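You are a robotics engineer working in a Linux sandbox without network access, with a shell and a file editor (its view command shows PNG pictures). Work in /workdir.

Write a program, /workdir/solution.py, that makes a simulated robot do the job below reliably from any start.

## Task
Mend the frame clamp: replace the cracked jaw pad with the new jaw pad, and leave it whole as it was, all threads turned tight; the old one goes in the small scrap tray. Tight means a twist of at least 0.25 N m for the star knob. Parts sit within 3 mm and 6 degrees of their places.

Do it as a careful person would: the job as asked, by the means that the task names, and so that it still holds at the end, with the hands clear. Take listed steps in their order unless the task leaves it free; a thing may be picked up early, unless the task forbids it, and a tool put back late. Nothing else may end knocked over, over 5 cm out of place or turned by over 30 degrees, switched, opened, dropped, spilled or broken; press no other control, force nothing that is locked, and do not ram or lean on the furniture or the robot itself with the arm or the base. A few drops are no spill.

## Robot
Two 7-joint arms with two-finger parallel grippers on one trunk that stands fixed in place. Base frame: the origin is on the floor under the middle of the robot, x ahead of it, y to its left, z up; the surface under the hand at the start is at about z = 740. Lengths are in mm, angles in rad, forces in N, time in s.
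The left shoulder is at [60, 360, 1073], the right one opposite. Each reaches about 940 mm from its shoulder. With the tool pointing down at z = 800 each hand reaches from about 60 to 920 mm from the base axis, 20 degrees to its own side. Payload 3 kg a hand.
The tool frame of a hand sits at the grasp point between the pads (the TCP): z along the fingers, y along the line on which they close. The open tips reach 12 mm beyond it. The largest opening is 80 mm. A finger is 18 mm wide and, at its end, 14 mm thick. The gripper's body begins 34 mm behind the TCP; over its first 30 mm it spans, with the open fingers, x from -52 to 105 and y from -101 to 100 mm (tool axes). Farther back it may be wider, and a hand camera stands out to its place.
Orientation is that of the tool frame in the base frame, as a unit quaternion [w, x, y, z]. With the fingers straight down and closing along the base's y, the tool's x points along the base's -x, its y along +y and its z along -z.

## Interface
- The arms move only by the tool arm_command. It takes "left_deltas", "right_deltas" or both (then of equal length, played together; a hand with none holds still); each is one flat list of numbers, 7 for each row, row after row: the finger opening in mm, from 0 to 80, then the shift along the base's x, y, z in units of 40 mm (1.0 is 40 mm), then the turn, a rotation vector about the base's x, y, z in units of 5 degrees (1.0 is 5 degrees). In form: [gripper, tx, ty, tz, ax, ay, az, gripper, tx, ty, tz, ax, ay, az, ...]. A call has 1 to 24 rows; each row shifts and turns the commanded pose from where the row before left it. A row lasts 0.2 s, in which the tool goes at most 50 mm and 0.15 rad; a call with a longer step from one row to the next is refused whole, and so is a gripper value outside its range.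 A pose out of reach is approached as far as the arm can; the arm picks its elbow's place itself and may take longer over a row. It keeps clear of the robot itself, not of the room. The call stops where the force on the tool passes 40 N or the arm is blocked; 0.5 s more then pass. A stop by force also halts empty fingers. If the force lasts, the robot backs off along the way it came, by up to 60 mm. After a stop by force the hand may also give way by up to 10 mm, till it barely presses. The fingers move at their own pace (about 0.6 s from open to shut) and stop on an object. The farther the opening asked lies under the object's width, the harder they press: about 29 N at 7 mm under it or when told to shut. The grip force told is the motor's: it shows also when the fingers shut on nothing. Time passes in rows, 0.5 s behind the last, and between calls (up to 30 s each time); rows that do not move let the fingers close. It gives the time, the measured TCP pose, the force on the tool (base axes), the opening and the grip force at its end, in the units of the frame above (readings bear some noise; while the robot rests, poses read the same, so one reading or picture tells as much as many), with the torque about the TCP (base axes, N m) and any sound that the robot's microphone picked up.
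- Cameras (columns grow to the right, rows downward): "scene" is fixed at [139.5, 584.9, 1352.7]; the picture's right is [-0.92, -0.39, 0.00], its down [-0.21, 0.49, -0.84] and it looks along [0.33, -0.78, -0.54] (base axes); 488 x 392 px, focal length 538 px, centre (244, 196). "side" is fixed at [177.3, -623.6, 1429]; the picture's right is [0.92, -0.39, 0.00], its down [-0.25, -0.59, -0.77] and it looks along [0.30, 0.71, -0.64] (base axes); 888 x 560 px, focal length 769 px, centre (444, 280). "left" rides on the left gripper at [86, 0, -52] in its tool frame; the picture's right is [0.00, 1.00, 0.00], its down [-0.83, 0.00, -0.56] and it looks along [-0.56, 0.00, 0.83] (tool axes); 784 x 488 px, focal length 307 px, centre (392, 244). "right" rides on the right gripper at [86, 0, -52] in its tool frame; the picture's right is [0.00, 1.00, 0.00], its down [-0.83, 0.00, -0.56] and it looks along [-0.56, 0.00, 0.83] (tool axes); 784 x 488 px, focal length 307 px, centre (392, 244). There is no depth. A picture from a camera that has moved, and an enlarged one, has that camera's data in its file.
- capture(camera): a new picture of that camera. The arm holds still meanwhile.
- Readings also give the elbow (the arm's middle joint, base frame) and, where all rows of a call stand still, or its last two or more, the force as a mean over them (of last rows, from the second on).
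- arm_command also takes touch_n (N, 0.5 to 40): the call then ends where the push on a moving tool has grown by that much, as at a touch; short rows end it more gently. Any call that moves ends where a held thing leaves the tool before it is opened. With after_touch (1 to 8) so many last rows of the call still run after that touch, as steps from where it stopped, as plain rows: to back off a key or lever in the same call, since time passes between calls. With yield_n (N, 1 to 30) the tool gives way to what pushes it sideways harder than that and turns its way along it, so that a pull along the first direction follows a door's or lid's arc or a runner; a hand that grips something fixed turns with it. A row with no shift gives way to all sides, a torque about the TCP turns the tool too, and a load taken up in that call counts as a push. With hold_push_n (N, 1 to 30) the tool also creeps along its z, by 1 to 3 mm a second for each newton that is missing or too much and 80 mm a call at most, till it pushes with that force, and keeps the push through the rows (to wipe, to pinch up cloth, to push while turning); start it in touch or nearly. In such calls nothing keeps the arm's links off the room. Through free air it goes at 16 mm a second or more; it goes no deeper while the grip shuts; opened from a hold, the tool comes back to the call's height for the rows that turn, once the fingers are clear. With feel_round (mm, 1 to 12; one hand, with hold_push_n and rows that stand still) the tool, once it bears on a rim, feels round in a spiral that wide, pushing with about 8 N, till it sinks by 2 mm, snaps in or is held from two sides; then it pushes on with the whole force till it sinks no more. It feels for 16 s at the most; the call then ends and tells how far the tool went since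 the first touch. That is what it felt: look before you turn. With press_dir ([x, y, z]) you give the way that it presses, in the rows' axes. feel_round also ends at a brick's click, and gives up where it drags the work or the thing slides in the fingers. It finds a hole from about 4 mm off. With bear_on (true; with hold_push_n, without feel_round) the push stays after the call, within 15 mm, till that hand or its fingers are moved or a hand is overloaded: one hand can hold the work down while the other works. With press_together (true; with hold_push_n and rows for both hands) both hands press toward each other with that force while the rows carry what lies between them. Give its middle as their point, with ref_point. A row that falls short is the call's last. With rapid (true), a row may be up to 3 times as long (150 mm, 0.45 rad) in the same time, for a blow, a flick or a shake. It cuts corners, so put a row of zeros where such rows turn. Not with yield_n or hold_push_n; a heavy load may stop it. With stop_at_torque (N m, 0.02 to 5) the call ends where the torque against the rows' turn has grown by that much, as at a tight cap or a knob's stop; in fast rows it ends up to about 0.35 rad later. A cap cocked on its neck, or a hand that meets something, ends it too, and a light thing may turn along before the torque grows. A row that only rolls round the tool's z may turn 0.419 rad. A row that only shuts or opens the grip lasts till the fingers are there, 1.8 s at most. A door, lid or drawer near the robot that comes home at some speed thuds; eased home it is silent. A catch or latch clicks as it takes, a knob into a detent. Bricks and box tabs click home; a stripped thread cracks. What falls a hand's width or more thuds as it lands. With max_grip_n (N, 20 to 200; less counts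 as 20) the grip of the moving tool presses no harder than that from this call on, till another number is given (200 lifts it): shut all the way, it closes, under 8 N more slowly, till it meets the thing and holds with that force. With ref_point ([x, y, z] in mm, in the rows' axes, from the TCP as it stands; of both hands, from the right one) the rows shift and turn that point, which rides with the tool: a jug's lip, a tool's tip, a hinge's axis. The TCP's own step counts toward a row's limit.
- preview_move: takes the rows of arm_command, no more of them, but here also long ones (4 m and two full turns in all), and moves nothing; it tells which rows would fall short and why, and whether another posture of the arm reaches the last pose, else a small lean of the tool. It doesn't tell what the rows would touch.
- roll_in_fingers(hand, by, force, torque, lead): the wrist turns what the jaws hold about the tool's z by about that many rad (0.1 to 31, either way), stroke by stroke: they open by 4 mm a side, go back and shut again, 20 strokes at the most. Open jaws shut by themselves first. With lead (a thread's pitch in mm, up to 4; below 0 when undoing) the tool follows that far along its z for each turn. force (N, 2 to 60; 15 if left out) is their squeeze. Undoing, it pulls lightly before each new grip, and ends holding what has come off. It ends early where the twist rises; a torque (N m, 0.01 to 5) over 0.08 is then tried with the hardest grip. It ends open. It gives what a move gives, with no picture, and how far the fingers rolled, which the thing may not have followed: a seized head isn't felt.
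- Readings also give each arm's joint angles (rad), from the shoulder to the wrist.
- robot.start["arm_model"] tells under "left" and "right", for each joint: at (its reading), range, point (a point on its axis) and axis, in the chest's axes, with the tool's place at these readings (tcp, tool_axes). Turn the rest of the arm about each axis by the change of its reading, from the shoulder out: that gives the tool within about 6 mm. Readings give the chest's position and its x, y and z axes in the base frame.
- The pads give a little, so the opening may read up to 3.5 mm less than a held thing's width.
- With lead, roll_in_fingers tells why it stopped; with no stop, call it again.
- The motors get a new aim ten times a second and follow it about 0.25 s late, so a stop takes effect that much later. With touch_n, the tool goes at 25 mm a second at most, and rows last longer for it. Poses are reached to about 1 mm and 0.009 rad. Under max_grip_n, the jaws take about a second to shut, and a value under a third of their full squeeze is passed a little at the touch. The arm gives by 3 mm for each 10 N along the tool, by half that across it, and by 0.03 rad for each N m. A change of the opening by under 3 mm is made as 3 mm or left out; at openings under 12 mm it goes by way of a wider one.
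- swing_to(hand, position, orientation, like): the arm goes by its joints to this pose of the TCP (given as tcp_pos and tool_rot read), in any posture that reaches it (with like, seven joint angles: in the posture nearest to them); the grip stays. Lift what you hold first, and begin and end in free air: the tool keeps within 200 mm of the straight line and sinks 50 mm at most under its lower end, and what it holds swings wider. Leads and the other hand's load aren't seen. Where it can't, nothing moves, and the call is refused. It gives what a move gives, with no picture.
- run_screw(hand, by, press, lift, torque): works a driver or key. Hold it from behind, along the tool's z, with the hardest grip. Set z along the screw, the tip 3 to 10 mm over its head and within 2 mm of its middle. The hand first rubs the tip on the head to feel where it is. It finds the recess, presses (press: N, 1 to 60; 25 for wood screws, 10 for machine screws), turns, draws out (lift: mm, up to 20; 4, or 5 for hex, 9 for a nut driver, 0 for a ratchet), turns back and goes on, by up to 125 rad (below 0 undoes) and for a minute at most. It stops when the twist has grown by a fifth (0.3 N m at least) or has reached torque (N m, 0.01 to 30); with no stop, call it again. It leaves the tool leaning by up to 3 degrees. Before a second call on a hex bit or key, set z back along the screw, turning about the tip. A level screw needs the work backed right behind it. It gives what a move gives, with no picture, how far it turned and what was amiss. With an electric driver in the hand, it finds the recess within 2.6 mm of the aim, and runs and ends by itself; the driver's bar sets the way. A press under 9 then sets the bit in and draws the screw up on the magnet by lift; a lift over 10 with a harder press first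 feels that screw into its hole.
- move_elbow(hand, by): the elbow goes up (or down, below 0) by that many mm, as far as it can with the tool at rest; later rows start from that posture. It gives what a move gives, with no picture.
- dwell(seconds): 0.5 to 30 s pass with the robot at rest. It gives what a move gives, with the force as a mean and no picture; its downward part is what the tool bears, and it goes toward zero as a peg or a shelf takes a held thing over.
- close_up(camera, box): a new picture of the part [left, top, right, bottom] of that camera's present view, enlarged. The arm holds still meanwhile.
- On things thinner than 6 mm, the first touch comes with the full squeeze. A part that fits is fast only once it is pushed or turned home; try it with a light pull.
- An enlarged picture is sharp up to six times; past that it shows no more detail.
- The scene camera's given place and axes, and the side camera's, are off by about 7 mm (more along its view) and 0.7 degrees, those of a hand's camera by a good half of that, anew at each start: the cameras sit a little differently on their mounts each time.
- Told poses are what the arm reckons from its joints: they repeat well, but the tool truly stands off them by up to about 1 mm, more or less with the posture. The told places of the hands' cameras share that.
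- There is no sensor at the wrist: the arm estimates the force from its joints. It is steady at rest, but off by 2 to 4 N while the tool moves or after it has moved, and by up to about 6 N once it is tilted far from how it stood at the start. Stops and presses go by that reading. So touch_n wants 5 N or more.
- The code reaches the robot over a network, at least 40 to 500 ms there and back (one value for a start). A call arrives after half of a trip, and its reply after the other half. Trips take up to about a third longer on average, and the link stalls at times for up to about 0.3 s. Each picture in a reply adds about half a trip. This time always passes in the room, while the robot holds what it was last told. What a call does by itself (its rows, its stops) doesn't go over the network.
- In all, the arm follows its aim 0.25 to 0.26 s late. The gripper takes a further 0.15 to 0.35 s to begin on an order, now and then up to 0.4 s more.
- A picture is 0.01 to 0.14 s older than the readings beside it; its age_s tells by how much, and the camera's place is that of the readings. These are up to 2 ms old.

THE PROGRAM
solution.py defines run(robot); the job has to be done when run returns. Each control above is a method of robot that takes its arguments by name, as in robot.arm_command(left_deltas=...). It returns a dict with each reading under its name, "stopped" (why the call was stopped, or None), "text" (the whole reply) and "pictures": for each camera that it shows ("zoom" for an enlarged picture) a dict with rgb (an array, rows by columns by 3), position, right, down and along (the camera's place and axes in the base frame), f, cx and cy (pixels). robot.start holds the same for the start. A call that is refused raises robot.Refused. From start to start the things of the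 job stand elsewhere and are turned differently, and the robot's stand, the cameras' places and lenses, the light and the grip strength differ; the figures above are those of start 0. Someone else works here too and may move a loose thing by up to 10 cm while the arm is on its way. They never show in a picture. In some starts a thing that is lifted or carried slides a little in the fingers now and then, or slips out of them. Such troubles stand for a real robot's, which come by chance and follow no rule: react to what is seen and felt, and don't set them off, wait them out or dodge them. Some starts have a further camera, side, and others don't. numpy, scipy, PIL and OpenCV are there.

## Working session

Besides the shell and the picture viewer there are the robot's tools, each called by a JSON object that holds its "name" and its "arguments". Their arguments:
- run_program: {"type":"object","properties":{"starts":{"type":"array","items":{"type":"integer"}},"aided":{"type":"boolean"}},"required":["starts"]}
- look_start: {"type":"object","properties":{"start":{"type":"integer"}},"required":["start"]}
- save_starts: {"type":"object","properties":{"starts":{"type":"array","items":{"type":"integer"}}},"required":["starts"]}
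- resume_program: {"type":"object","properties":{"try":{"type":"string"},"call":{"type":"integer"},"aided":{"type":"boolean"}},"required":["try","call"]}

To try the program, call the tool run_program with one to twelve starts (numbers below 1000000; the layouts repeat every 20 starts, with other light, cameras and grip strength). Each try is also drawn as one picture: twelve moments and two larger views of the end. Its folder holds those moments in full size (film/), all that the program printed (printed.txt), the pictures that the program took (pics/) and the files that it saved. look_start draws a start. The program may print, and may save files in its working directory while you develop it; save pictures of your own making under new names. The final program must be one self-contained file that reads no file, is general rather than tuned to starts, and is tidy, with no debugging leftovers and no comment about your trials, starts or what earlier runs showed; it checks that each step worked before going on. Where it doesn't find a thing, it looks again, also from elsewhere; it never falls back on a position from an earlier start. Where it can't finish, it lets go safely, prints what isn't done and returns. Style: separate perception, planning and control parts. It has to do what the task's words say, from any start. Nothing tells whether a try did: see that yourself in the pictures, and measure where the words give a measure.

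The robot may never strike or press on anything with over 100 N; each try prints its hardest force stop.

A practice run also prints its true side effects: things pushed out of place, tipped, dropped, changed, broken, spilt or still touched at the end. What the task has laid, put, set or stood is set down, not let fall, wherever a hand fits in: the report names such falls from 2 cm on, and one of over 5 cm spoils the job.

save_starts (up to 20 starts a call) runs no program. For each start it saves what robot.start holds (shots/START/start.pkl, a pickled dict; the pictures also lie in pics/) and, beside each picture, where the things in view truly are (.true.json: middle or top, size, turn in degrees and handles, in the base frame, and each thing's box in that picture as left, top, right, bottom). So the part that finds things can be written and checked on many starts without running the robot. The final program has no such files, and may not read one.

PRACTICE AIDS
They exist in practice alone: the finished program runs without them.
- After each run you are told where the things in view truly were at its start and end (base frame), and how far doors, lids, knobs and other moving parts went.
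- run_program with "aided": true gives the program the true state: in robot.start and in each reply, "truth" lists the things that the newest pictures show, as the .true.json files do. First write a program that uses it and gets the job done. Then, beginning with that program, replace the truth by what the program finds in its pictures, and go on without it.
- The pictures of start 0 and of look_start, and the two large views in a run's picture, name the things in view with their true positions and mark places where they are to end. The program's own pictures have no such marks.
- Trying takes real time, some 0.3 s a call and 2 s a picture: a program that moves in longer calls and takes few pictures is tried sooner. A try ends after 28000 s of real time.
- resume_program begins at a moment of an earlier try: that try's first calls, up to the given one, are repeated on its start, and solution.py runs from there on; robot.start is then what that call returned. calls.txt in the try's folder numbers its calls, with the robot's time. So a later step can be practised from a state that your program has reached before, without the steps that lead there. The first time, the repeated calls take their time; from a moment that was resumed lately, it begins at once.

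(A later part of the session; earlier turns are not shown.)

```bash
cd /workdir && cat src/h_job.py
```

```text
# =============================================================== the job

HOVER = 65.0
SLIDE_ROOM = 28.0
LOOKOUTS = [(0, 0), (70, 130), (70, -130), (-110, 160), (-110, -150)]
SEATING_TORQUE, FINAL_TORQUE = 0.45, 0.55
FEEL_PATTERN = [(0, 0), (0, 0), (1.2, 0), (-1.2, 0), (0, 1.2), (0, -1.2), (2.4, 0), (-2.4, 0)]
MAX_STEPS, MAX_MISHAPS, MAX_STROKES, MAX_RESCUES = 90, 16, 20, 8


class Stuck(Exception):
    """The job can't be finished."""


class Job:
    """Deals with one part after another, each time going by what was last seen."""

    def __init__(self, robot):
        self.hands = [Hand(robot, side) for side in ("left", "right")]
        self.hand = self.hands[0]
        self.scene = Scene()
        self.held = self.pinch = self.taken_as = self.hold_error = None
        self.failed_grips, self.rescues = [], 0
        self.has_bearings = self.must_regrip = self.tight = self.reviewed = False

    def run(self):
        mishaps = 0
        for _ in range(MAX_STEPS):
            try:
                if not self.has_bearings:
                    self.get_bearings()
                elif not self.step():
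                    return
            except Mishap as mishap:
                mishaps += 1
                if mishaps > MAX_MISHAPS:
                    raise Stuck(str(mishap)) from mishap
                print(f"Trying again: {mishap}.")
                self.recover()
        raise Stuck("it took too many steps")

    def step(self):
        """Does what the state of the bench calls for next. Tells whether there was anything."""
        scene = self.scene
        missing = [part for part in (*scene.parts, scene.tray) if part.pose is None]
        errand = next_errand(scene)
        self.mind_elbow()
        if self.held is not None:
            self.put(*errand)
        elif missing:
            self.search(missing[0])
        elif errand is not None and errand[0] is scene.knob and scene.is_fitted(scene.knob):
            self.unscrew()
        elif errand is not None:
            self.take(*errand)
        elif not self.tight:
            self.tighten()
        elif not self.reviewed:
            self.review()
        else:
            return False
        return True

    def recover(self):
        """Gets the hand free and up, so that the next step can start afresh."""
        hand = self.hand
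        if self.held is not None and not self.is_holding():
            self.forget_load()
        if self.held is None:
            hand.set_fingers(max(hand.order, hand.opening + 10))
        if hand.aim[2, 3] < self.scene.level + 160:
            hand.move(backed_off(hand.aim, 40), step=10)

    # ---- getting about

    def other(self, hand):
        return self.hands[hand is self.hands[0]]

    def mind_elbow(self):
        """An elbow that has strayed outward could meet the room, so it is swung back."""
        hand = self.hand
        if hand.elbow_has_strayed():
            hand.go_high(shift(480, 100 * hand.reach.sign, HIGH) @ DOWN)
            with contextlib.suppress(Mishap):
                hand.swing_elbow_back()

    def use(self, hand):
        if hand is not self.hand:
            self.hand.stow()
            self.hand = hand
        if not hand.calibrated:
            hand.go_high(self.overview())
            self.calibrate()
            self.scene.learn_wood(hand.look())

    def overview(self, forward=0.0, sideways=0.0):
        """A high pose from which the camera looks nearly straight down on the board."""
        base = self.scene.base.pose
        x, y = (580.0, 20.0) if base is None else base[:2, 3] + (20, 0)
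        tool = shift(x + forward, y + sideways, HIGH) @ turn("y", 28) @ DOWN
        return self.hand.reach.drawn_in(tool)

    def travel(self, tool):
        hand = self.hand
        points = hand_underside(max(hand.order, hand.opening), hand.opening)
        if self.held is not None:
            load = self.held.points[::3]
            points = np.concatenate([points, load, load + (0, 0, TIP - load[:, 2].min())])
        hand.go(*Relief(self.scene).route(hand.reach, hand.aim, tool, points))

    # ---- finding things

    def calibrate(self):
        hand = self.hand
        for openings in ((70, 24), (60, 34), (50, 16)):
            gauges = []
            for opening in openings:
                hand.set_fingers(opening)
                gauges.append(hand.look(apply(hand.pose, finger_marks(opening).points), 18))
            hand.set_fingers(80)
            if calibrate_on_fingers(gauges) > SURE_SUPPORT:
                hand.calibrated = True
                return gauges
        raise Mishap(f"the {hand.side} camera does not show its fingers clearly")

    def get_bearings(self):
        """Calibrates the working hand's camera, measures the clamp and maps the board."""
        hand, scene = self.hand, self.scene
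        self.other(hand).stow()
        hand.go_high(self.overview())
        gauges = self.calibrate()
        for forward, sideways in LOOKOUTS:
            scene.base.pose = None
            hand.go_high(self.overview(forward, sideways))
            if not scene.spot_clamp(hand.look()):
                continue
            hand.go_high(self.overview())
            wide, views = hand.look(), []
            target = apply(scene.base.pose, (10, 0, 56))
            corners = apply(scene.base.pose, lattice([-50, 78], [-25, 25], [10, 104]))
            for angle in (80, 0, -80):
                tool = viewpoint(target, 200, hand.reach.easy_yaw(target) + angle)
                (hand.go if views else hand.go_high)(hand.reach.drawn_in(tool))
                views.append(hand.look(corners, 10))
            if scene.measure_clamp(views, gauges):
                scene.learn_wood(wide)
                self.has_bearings = scene.map_board(wide)
            if self.has_bearings:
                return
        raise Stuck("the clamp was not found")

    def look_closer(self, part, place):
        """An enlarged view of where a part may be, on the board or on top of something."""
        return self.hand.look(place + np.outer([0, 50], UP), 0.7 * part.shape.size.max() + 15)

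    def look_round(self, part, place):
        """Views of a place from above and from three sides."""
        hand, relief, points = self.hand, Relief(self.scene), hand_underside(80, 80)
        views = [self.look_closer(part, place)]
        target = np.append(place[:2], self.scene.level + 50)
        for angle in (100, 0, -100):
            tool = hand.reach.drawn_in(viewpoint(target, 220, hand.reach.easy_yaw(target) + angle))
            self.travel(relief.raised(tool, points))
            views.append(self.look_closer(part, place))
        return views

    def look_for(self, part):
        """Looks for a part from where the hand is. One that was disturbed may lie any way up."""
        scene, lookout = self.scene, self.hand.aim
        for place in scene.likely_places(self.hand.look(), part)[:2]:
            if part is scene.tray or part.last_place is None:
                if scene.recognise(self.look_closer(part, place), part, place):
                    return True
            if part is not scene.tray:
                if scene.examine(self.look_round(part, place), part, place):
                    return True
                self.hand.go_high(lookout)
        return False

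    def search(self, part):
        self.use(self.hands[0])
        self.hand.order = 80.0
        for forward, sideways in LOOKOUTS:
            self.hand.go_high(self.overview(forward, sideways))
            if self.look_for(part):
                return
        raise Stuck(f"the {part.name} was not found")

    def inspect(self, part, slack=FLAT_SLACK):
        """Looks at a part from where the hand is. Tells whether it is where it should be."""
        scene = self.scene
        if scene.on_clamp(part):
            view = self.hand.look(np.concatenate([part.points, scene.clamp_corners()]), 6)
            scene.refit_clamp(view)
        else:
            view = self.hand.look(part.points, 20)
        return scene.confirm(view, part, slack)

    # ---- taking

    def cheapest(self, plan_for):
        """The hand that has the best plan, and that plan; both are None if neither has one."""
        def cost(option):
            hand, plan = option
            return plan.cost + 4 * self.hands.index(hand) + 1.5 * (hand is not self.hand)

        options = [(hand, plan_for(hand)) for hand in self.hands]
        return min((option for option in options if option[1] is not None),
                   key=cost, default=(None, None))

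    def choose_grip(self, part, kind):
        """The hand and grip that bring a part farthest toward its goal."""
        def best(carry_on):
            return self.cheapest(lambda hand: plan_take(
                part, carry_on(hand), hand.aim, hand.reach, relief, self.failed_grips))

        relief = Relief(self.scene, part)
        for goals in goal_choices(self.scene, part, part.pose, kind):
            hand, grip = best(lambda hand: partial(plan_put, goals, hand.reach))
            if grip is not None:
                return hand, grip
        return best(lambda hand: partial(plan_handover, part, hand.reach, self.other(hand).reach))

    def make_room(self, part):
        """Has what hems a part in moved away first, or else draws the part out."""
        scene = self.scene
        self.rescues += 1
        if self.rescues > MAX_RESCUES:
            raise Stuck(f"no hand can take the {part.name} where it lies")
        others = what_hems_in(scene, part, [hand.reach for hand in self.hands])
        scene.to_move = list(dict.fromkeys([*others, part, *scene.to_move]))
        if not others:
            self.draw_out(part)

    def draw_out(self, part):
        relief = Relief(self.scene, part)
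        hand, drag = self.cheapest(lambda hand: plan_drag(part, hand.reach, relief))
        if drag is None:
            raise Stuck(f"no hand can get at the {part.name}")
        self.use(hand)
        hand.order = 0.0
        self.travel(shift(z=HOVER) @ drag.tool)
        believed = part.middle
        if not self.inspect(part, LOOSE_SLACK) or np.linalg.norm(part.middle - believed) > 3:
            return
        part.lose(part.middle + drag.way)
        if abs(hand.lower(drag.tool, slow_from=6)) < 4:
            pressing = shift(z=-1.5) @ hand.aim
            hand.move(pressing)
            hand.move(shift(*drag.way) @ pressing, step=5, touch_n=14)
        hand.move(shift(z=HOVER) @ hand.aim, step=15)

    def take(self, part, kind):
        hand, grip = self.choose_grip(part, kind)
        if grip is None:
            if not part.fell:
                self.make_room(part)
            part.fell = False
            return
        if part.tilt > 110 and kind != "tray" and not self.other(hand).calibrated:
            self.use(self.other(hand))
        for _ in range(3):
            self.use(hand)
            hand.order = grip.opening
            self.travel(backed_off(grip.tool, HOVER))
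            if not self.inspect(part):
                self.failed_grips.append(grip.tool)
                return
            hand, grip = self.choose_grip(part, kind)
            if grip is None:
                return
            above = backed_off(grip.tool, HOVER)
            is_near = gap_xy(above, hand.aim) < 12 and twist_between(above, hand.aim) < 25
            if hand is self.hand and is_near:
                break
        else:
            raise Mishap(f"the {part.name} keeps moving")
        lead_in = part.design.lead_in if self.scene.on_clamp(part) else 0.0
        self.reach_for(part, grip)
        self.grasp(part, grip.pinch)
        self.lift(lead_in)

    def lift(self, lead_in):
        """Lifts the held part gently, so far that it is clear even if it slides in the fingers."""
        hand = self.hand
        if not hand.move(shift(z=lead_in + SLIDE_ROOM) @ hand.aim, step=5, touch_n=15):
            raise Mishap(f"the {self.held.name} did not come up freely")

    def reach_for(self, part, grip):
        hand = self.hand
        hand.order = grip.opening
        hand.go(backed_off(grip.tool, HOVER))
        if hand.lower(grip.tool, slow_from=4, beyond=0) > 2.5:
            self.failed_grips.append(grip.tool)
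            part.lose(part.middle)
            raise Mishap(f"the fingers met something on their way to the {part.name}")

    def give_up_grip(self, part, pinch):
        hand = self.hand
        self.failed_grips.append(hand.aim)
        part.lose(hand.pose[:3, 3])
        hand.set_fingers(max(pinch.width, hand.opening) + 12)
        raise Mishap(f"the fingers did not get the {part.name} as they should")

    def shut_on(self, part, pinch):
        self.hand.set_fingers(pinch.width - 10)
        if not max(pinch.width - 4, 3) < self.hand.opening < pinch.width + 3:
            self.give_up_grip(part, pinch)

    def grasp(self, part, pinch):
        self.shut_on(part, pinch)
        if not self.measure_hold(part, pinch, part.pose):
            self.held = None
            self.give_up_grip(part, pinch)

    def measure_hold(self, part, pinch, pose):
        """Notes that the fingers have shut on a part at this pose. Tells whether it is seen so."""
        view = self.hand.look(apply(pose, part.shape.points), 10)
        part.pose, part.in_hand = centred(inverse(view.tool) @ pose, pinch), True
        seen = fit_held(view, part, pinch, self.scene.bodies(part), may_have_slid=False)
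        self.held, self.pinch, self.taken_as = part, pinch, pose
        self.hold_error, self.must_regrip = np.zeros(3), seen is None
        if seen is not None:
            self.hold_error = sight_error(view, part, seen)
            part.pose = shift(*-self.hold_error) @ seen
        return seen is not None

    # ---- holding

    def is_holding(self):
        return self.hand.opening > max(self.pinch.width - 6, 3.0)

    def forget_load(self):
        self.held.lose(self.hand.pose[:3, 3])
        self.held.fell, self.held = True, None

    def check_hold(self, also=()):
        """Measures anew how the held part sits. Gives the view, which shows other points too."""
        hand, part = self.hand, self.held
        if not self.is_holding():
            raise Mishap(f"the {part.name} slipped out")
        view = hand.look(np.concatenate([apply(hand.pose, part.points), *also]), 10)
        seen = fit_held(view, part, self.pinch, self.scene.bodies(part), may_have_slid=True)
        if seen is None:
            self.must_regrip = True
        else:
            part.pose = shift(*-self.hold_error) @ seen
        return view

    def plan_passing(self, part):
        giver, taker = self.hand, self.other(self.hand)
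        if not taker.calibrated:
            return None
        return plan_handover(part, giver.reach, taker.reach, part.pose, self.pinch, giver.aim)

    def turn_over(self, part):
        """Passes a part that is held upside down to the other hand, which takes it by its top."""
        giver, taker = self.hand, self.other(self.hand)
        self.travel(giver.reach.before_facing())
        try:
            self.check_hold()
            plan = self.plan_passing(part)
            if plan is None:
                raise Mishap(f"the {part.name} has shifted in the fingers")
            taker.order = plan.pinch.width + 20
            taker.go(taker.reach.before_facing(), plan.taking @ shift(z=-110))
            giver.go(plan.giving @ shift(z=-70), plan.giving, step=25)
            self.check_hold()
            pose = giver.pose @ part.pose
            side = np.sign(dot(plan.taking[:3, 1], pose[:3, :3] @ plan.pinch.axis))
            taking = pinch_pose(pose, plan.pinch, side, toward=-giver.pose[:3, 2])
            taker.go(taking @ shift(z=-50), step=25)
            if not taker.move(taking, step=5, touch_n=TOUCH):
                raise Mishap("the hands touched")
            taker.set_fingers(plan.pinch.width - 10)
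            if not -4 < taker.opening - plan.pinch.width < 3:
                raise Mishap(f"the {taker.side} hand did not get hold of the {part.name}")
            giver.set_fingers(self.pinch.width + 12)
            self.hand = taker
            self.measure_hold(part, plan.pinch, pose)
        finally:
            self.part_hands()

    def part_hands(self):
        """Takes the empty hand away from the working one, and turns that one downward."""
        empty = self.other(self.hand)
        empty.set_fingers(max(empty.order, empty.opening + 10))
        for hand in (empty, self.hand):
            if lean(hand.aim) < 135:
                way = max(0.0, 100 - hand.reach.sign * hand.aim[1, 3])
                hand.move(hand.aim @ shift(z=-way), step=12)
                hand.move(hand.reach.before_facing())
            if hand is empty:
                hand.stow()

    # ---- putting

    def choose_put(self, part, kind):
        """The kind of goal and the way to it that bring the held part farthest, or None."""
        hand = self.hand
        for goals in goal_choices(self.scene, part, self.taken_as, kind):
            put = plan_put(goals, hand.reach, part.pose, self.pinch, hand.aim)
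            if put is not None:
                return goals.kind, put
        return None, None

    def put(self, part, wanted):
        scene = self.scene
        if not self.is_holding():
            raise Mishap(f"the {part.name} slipped out")
        kind, put = self.choose_put(part, "board" if self.must_regrip else wanted)
        if kind is None and self.plan_passing(part) is not None:
            self.turn_over(part)
        elif kind is None:
            self.set_down_anyhow(part)
        elif kind == "seat":
            self.travel(shift(z=HOVER) @ put.tool)
            scene.refit_clamp(self.check_hold([scene.clamp_corners()]))
            self.insert(part)
        elif kind == "tray":
            self.travel(shift(z=HOVER) @ put.tool)
            if scene.confirm(self.check_hold([scene.tray.points]), scene.tray):
                self.set_down(part, kind)
            else:
                self.look_for(scene.tray)
        else:
            self.travel(shift(z=42) @ put.tool)
            self.check_hold()
            self.set_down(part, "board")

    def set_down(self, part, wanted):
        kind, put = self.choose_put(part, wanted)
        if kind is not None:
            self.lower_and_let_go(part, put, stays=kind != "tumble")

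    def set_down_anyhow(self, part):
        """Puts the held part on a free place of the board with the hand pointing down."""
        hand = self.hand
        goals = parking_goals(self.scene, part, "tumble", [DOWN @ part.pose])
        for height in (0, 4, 8):
            raised = goals._replace(poses=shift(z=height) @ goals.poses)
            put = plan_put(raised, hand.reach, part.pose, self.pinch, hand.aim)
            if put is not None:
                self.lower_and_let_go(part, put, stays=False)
                return
        raise Stuck(f"there is no place to set down the {part.name}")

    def lower_and_let_go(self, part, put, stays):
        hand, scene = self.hand, self.scene
        self.travel(shift(z=42) @ put.tool)
        short = hand.lower(put.tool, slow_from=6, beyond=12)
        if self.is_holding() and short > 8:
            scene.bare &= np.linalg.norm(grid_points(put.tool[2, 3]) - put.tool[:3, 3], axis=2) > 50
            raise Mishap(f"something is in the way of the {part.name}")
        self.release(part, put, stays)

    def insert(self, part):
        """Lowers the held part into its seat, feeling round it if it catches on the rim."""
        hand, scene = self.hand, self.scene
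        entry = part.design.lead_in - THREAD_LENGTH * (part is scene.knob)
        for aside in FEEL_PATTERN:
            for _ in range(2):
                kind, put = self.choose_put(part, "seat")
                if kind != "seat" or self.must_regrip:
                    self.must_regrip = True
                    return
                if part is scene.knob:
                    stud = scene.base.pose[:3, 3]
                    put = put._replace(tool=wound_back(put.tool, stud, hand.reach))
                above = shift(z=entry + 6) @ put.tool @ shift(*aside)
                arrived = np.linalg.norm((above - hand.aim)[:3, 3]) < 5
                hand.go(at_height(above, max(above[2, 3], hand.aim[2, 3])), above, step=25)
                if arrived:
                    break
                self.check_hold()
            short = hand.lower(put.tool @ shift(*aside), slow_from=entry + 6)
            if not self.is_holding():
                raise Mishap(f"the {part.name} slipped out")
            if part is scene.knob and short < 2 and self.start_thread():
                return
            if part is not scene.knob and short < 3:
                self.release(part, put, stays=True)
                return
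            hand.go(shift(z=max(entry + 12 - short, 8)) @ hand.aim, step=8)
        self.must_regrip = True
        raise Mishap(f"the {part.name} does not go into its place")

    def let_go(self, part, opening, resting_z):
        hand = self.hand
        if not self.is_holding():
            raise Mishap(f"the {part.name} slipped out")
        part.pose = at_height(hand.pose @ part.pose, resting_z)
        part.in_hand, part.fell, self.held = False, False, None
        self.scene.to_move = [other for other in self.scene.to_move if other is not part]
        hand.set_fingers(opening)

    def release(self, part, put, stays):
        """Lets go and draws back. A part that should stay as it was put is checked."""
        resting_z = (put.tool @ part.pose)[2, 3]
        self.let_go(part, put.opening if stays else put.opening + 16, resting_z)
        self.hand.go(backed_off(self.hand.aim, HOVER), step=22)
        if not stays:
            part.lose(part.middle)
        elif self.inspect(part, LOOSE_SLACK):
            part.pose = settled(part, resting_z)

    # ---- the knob

    def grip_knob(self, way):
        """Brings the open fingers round the knob, at the far end of the wrist's play."""
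        hand, scene, knob = self.hands[0], self.scene, self.scene.knob
        self.use(hand)
        knob.pose = settled(knob, knob.pose[2, 3])
        grip = knob_grip(knob.pose, hand.reach, way)
        hand.order = grip.opening
        is_round_it = gap_xy(hand.aim, knob.pose) < 6 and abs((hand.aim - grip.tool)[2, 3]) < 4
        if is_round_it:
            back = hand.reach.yaw(grip.tool) - hand.reach.yaw(hand.aim)
            if not hand.follow(helix(hand.aim, knob.pose[:3, 3], back, 0, 22)):
                raise Mishap("the open fingers caught on the star knob")
            scene.confirm(hand.look(knob.points, 8), knob, (1, 1, 0.05, 0.05, 0.05, 5))
        else:
            self.travel(shift(z=HOVER) @ grip.tool)
            self.inspect(knob)
        if not scene.is_fitted(knob):
            raise Mishap("the star knob is not where it should be")
        grip = knob_grip(knob.pose, hand.reach, way)
        if is_round_it:
            hand.go(grip.tool)
        else:
            self.reach_for(knob, grip)
        return grip

    def turn_knob(self, degrees, step, still_rows=0, **stops):
        """Turns the gripped knob along its thread. Tells whether it went all the way."""
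        hand, knob = self.hand, self.scene.knob
        axis, start = knob.pose[:3, 3], hand.reach.yaw(hand.aim)
        poses = helix(hand.aim, axis, degrees, PITCH, step)
        through = hand.follow(poses + poses[-1:] * still_rows, **stops)
        knob.pose = helix(knob.pose, axis, hand.reach.yaw(hand.aim) - start, PITCH, 360)[-1]
        return through

    def stroke(self, way):
        """How far the wrist can still turn that way."""
        return way * Reach.WRIST_PLAY - self.hand.reach.wrist_turn(self.hand.aim)

    def knob_is_free(self):
        """Pulls lightly on the gripped knob, and puts it back if it holds."""
        hand = self.hand
        start, height, pull = hand.aim, hand.pose[2, 3], hand.force[2]
        hand.move(shift(z=3.5) @ start, step=1.8)
        if hand.pose[2, 3] - height + 0.3 * (hand.force[2] - pull) > 1.2:
            return True
        hand.move(start, step=1.8)
        return False

    def comes_off(self):
        return self.scene.knob_rise() > THREAD_LENGTH - 3 and self.knob_is_free()

    def unscrew(self):
        hand, scene, knob = self.hands[0], self.scene, self.scene.knob
        self.tight = self.reviewed = False
        for stroke in range(MAX_STROKES):
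            grip = self.grip_knob(1)
            self.shut_on(knob, grip.pinch)
            is_loose = stroke == 0 and self.comes_off()
            if not is_loose and not self.turn_knob(self.stroke(1), 22):
                raise Mishap("the star knob does not turn")
            if is_loose or self.comes_off():
                rise = min(scene.knob_rise(), THREAD_LENGTH) + 3.5
                knob.pose = at_height(knob.pose, scene.seat(knob)[2, 3] + rise)
                self.grasp(knob, grip.pinch)
                self.lift(0.0)
                return
            hand.set_fingers(grip.opening)
        raise Stuck("the star knob does not come off")

    def start_thread(self):
        """Turns the held knob on the stud, and lets go of it if it has caught."""
        hand, knob = self.hand, self.scene.knob
        axis, stroke = (hand.aim @ knob.pose)[:3, 3], self.stroke(-1)
        hand.move(shift(z=-1) @ hand.aim)
        hand.follow(helix(hand.aim, axis, stroke, PITCH, 15), stop_at_torque=SEATING_TORQUE)
        hand.move(shift(z=1) @ hand.aim)
        if self.knob_is_free():
            return False
        self.let_go(knob, 66, self.scene.seat(knob)[2, 3] + THREAD_LENGTH + PITCH * stroke / 360)
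        knob.pose = settled(knob, knob.pose[2, 3])
        return True

    def nip_up(self):
        """Turns the gripped knob on in small steps. Tells whether the final torque was reached."""
        hand, opening, torques = self.hand, self.hand.opening, [0.0, 0.0]
        for _ in range(24):
            self.turn_knob(-2.5, 2.5, still_rows=2)
            torques.append(hand.torque[2])
            if np.mean(torques[-3:]) > FINAL_TORQUE:
                return True
            if hand.opening > opening + 0.5:
                return max(torques[-3:]) > FINAL_TORQUE
        return False

    def tighten(self):
        hand, scene, knob = self.hands[0], self.scene, self.scene.knob
        seated = False
        for _ in range(MAX_STROKES):
            grip = self.grip_knob(-1)
            self.shut_on(knob, grip.pinch)
            if seated:
                self.tight, seated = self.nip_up(), False
            else:
                step = 22 if scene.knob_rise() > 2.2 else 6
                seated = not self.turn_knob(self.stroke(-1), step, stop_at_torque=SEATING_TORQUE)
            hand.set_fingers(grip.opening)
            if self.tight:
                break
        else:
            raise Stuck("the star knob does not get tight")
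        hand.go(shift(z=HOVER) @ hand.aim, step=22)
        if self.inspect(knob, LOOSE_SLACK) and scene.knob_rise() > 2.5:
            knob.fell = True
            raise Mishap("the star knob jammed before it was home")

    # ---- the end

    def review(self):
        """Takes a last look at the tray and the clamp."""
        scene = self.scene
        self.reviewed = True
        self.hand.go_high(self.overview())
        view = self.hand.look(scene.tray.points, 15)
        if scene.confirm(view, scene.tray):
            scene.confirm(view, scene.old_pad)
        else:
            scene.old_pad.lose(scene.old_pad.middle)
        self.inspect(scene.knob)

    def left_undone(self):
        scene = self.scene
        if not self.has_bearings:
            return ["the clamp has not been touched"]
        undone = [] if scene.is_scrapped() else ["the cracked jaw pad is not in the scrap tray"]
        undone += [f"the {part.name} is not in its place"
                   for part in scene.parts[1:] if not scene.is_fitted(part)]
        return undone + ([] if self.tight else ["the star knob has not been tightened"])

    def finish(self):
        """Sets down whatever is still held and takes the hand clear."""
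        hand = self.hand
        if self.held is not None and self.is_holding():
            with contextlib.suppress(Mishap, Stuck):
                self.put(self.held, "board")
        if self.held is not None and self.is_holding():
            hand.lower(at_height(hand.aim, self.scene.level), slow_from=40, beyond=0)
        self.held = None
        self.recover()
        self.hand.stow()


def run(robot):
    job = Job(robot)
    try:
        job.run()
    except (Stuck, Mishap) as reason:
        print(f"Stopping: {reason}.")
    finally:
        with contextlib.suppress(Mishap):
            job.finish()
    undone = job.left_undone()
    print(f"Not done: {'; '.join(undone)}." if undone
          else "The clamp is mended and the cracked pad is in the scrap tray.")
```

```bash
cd /workdir && cat src/g_control.py; ls runs/042_start47/film
```

```text
# =============================================================== control

TOUCH = 7.0
HIGH = 1090.0


class Mishap(Exception):
    """A step did not go as planned; it can be tried again after a new look."""


class Hand:
    """One arm with its gripper and camera.

    Poses are those of the tool as the camera's told place implies them.
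    `aim` is the pose last asked for, from which the next row starts, and
    `order` is the opening that the rows ask for.
    """

    def __init__(self, robot, side):
        self.robot, self.side = robot, side
        self.reach = Reach(side)
        self.camera, self.calibrated = Camera(), False
        self.offset, self.looks = np.zeros(3), 0
        self.read(robot.start)
        self.easy_joints = self.joints
        self.aim, self.doubt = self.pose.copy(), 1.0
        self.order = min(self.opening, 80.0)

    def call(self, control, **arguments):
        try:
            return getattr(self.robot, control)(**arguments)
        except self.robot.Refused as refusal:
            raise Mishap(f"the robot refused {control} ({refusal})") from refusal

    def read(self, reply):
        w, x, y, z = reply[f"{self.side}_tool_rot"]
        self.pose = shift(*(np.array(reply[f"{self.side}_tcp_pos"]) - self.offset))
        self.pose[:3, :3] = Rotation.from_quat([x, y, z, w]).as_matrix()
        self.force = np.array(reply[f"{self.side}_force"])
        self.torque = np.array(reply[f"{self.side}_torque"])
        self.opening = reply[f"{self.side}_grip_width"]
        self.joints = [float(angle) for angle in reply[f"{self.side}_joint angles"]]

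    def elbow_has_strayed(self):
        return abs(self.joints[2] - self.easy_joints[2]) > 1.1

    def swing_elbow_back(self):
        """Brings the arm back to its easy posture, with the tool ending where it is."""
        x, y, z, w = Rotation.from_matrix(self.aim[:3, :3]).as_quat().tolist()
        self.read(self.call("swing_to", hand=self.side, orientation=[w, x, y, z],
                            position=(self.aim[:3, 3] + self.offset).tolist(),
                            like=self.easy_joints))
        self.aim, self.doubt = self.pose.copy(), 0.3

    def follow(self, poses, **stops):
        """Runs the tool through poses, one row each. Tells whether it got to the end."""
        for first in range(0, len(poses), 24):
            path, rows = [self.aim, *poses[first:first + 24]], []
            for before, after in zip(path, path[1:]):
                rows += [min(self.order, 80.0), *((after - before)[:3, 3] / 40),
                         *(np.degrees(rotation_vector(after @ inverse(before))) / 5)]
            deltas = {f"{self.side}_deltas": [float(value) for value in rows]}
            reply = self.call("arm_command", **deltas, **stops)
            self.read(reply)
            self.aim = path[-1].copy()
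            if reply["stopped"]:
                self.aim, self.doubt = self.pose.copy(), 0.3
                return False
        return True

    def move(self, *waypoints, step=45.0, **stops):
        """Goes straight from each waypoint to the next. Tells whether it got to the end."""
        corners = [self.aim, *waypoints]
        return self.follow([pose for start, end in zip(corners, corners[1:])
                            for pose in self.reach.between(start, end, step)], **stops)

    def go(self, *waypoints, step=45.0):
        """Moves through free air, and learns from the arrival where the rows start from."""
        if not self.move(*waypoints, step=step):
            raise Mishap(f"the {self.side} hand was stopped on its way")
        error = self.pose[:3, 3] - self.aim[:3, 3]
        if np.linalg.norm(error) > 4 or twist_between(self.pose, self.aim) > 3:
            self.aim, self.doubt = self.pose.copy(), 0.3
            raise Mishap(f"the {self.side} hand fell short of its aim")
        self.doubt += 0.01
        gain = self.doubt / (self.doubt + 0.11)
        twist = rotation_vector(inverse(self.aim) @ self.pose)
        self.aim = shift(*gain * error) @ self.aim @ rotation(gain * twist)
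        self.doubt *= 1 - gain

    def go_high(self, tool):
        """Goes to a pose by way of a height at which nothing is in the way."""
        corners = at_height(self.aim, max(self.aim[2, 3], HIGH - 140)), at_height(tool, HIGH)
        self.go(*map(self.reach.drawn_in, corners), tool)

    def stow(self):
        self.go_high(shift(400, 500 * self.reach.sign, HIGH) @ DOWN)

    def lower(self, tool, slow_from, beyond=6.0):
        """Feels its way down to a pose and a little past it. Gives how far above it it ended."""
        near = backed_off(tool, min(slow_from, self.aim[2, 3] - tool[2, 3]))
        self.follow(self.reach.between(self.aim, near, 5.0)
                    + self.reach.between(near, shift(z=-beyond) @ tool, 1.8), touch_n=TOUCH)
        return self.pose[2, 3] - tool[2, 3]

    def set_fingers(self, opening):
        self.order = float(np.clip(opening, 0, 80))
        self.follow([self.aim])

    def look(self, points=None, margin=12.0):
        """Takes a picture, enlarged to these points of the base frame if any are given."""
        if points is None:
            picture = self.call("capture", camera=self.side)["pictures"][self.side]
        else:
            eye = self.pose @ MOUNT @ self.camera.correction
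            box = frame_box(apply(inverse(eye), points), margin)
            picture = self.call("close_up", camera=self.side, box=box)["pictures"]["zoom"]
        view = View(picture, self.camera, self.opening)
        self.looks += 1
        change = (self.pose[:3, 3] - view.tool[:3, 3]) / min(self.looks, 12)
        self.offset += change
        self.aim = shift(*-change) @ self.aim
        self.pose = shift(*-change) @ self.pose
        return view


00_0s.png
01_17s.png
02_33s.png
03_56s.png
04_69s.png
05_86s.png
06_99s.png
07_123s.png
08_160s.png
09_201s.png
10_228s.png
11_277s.png
```

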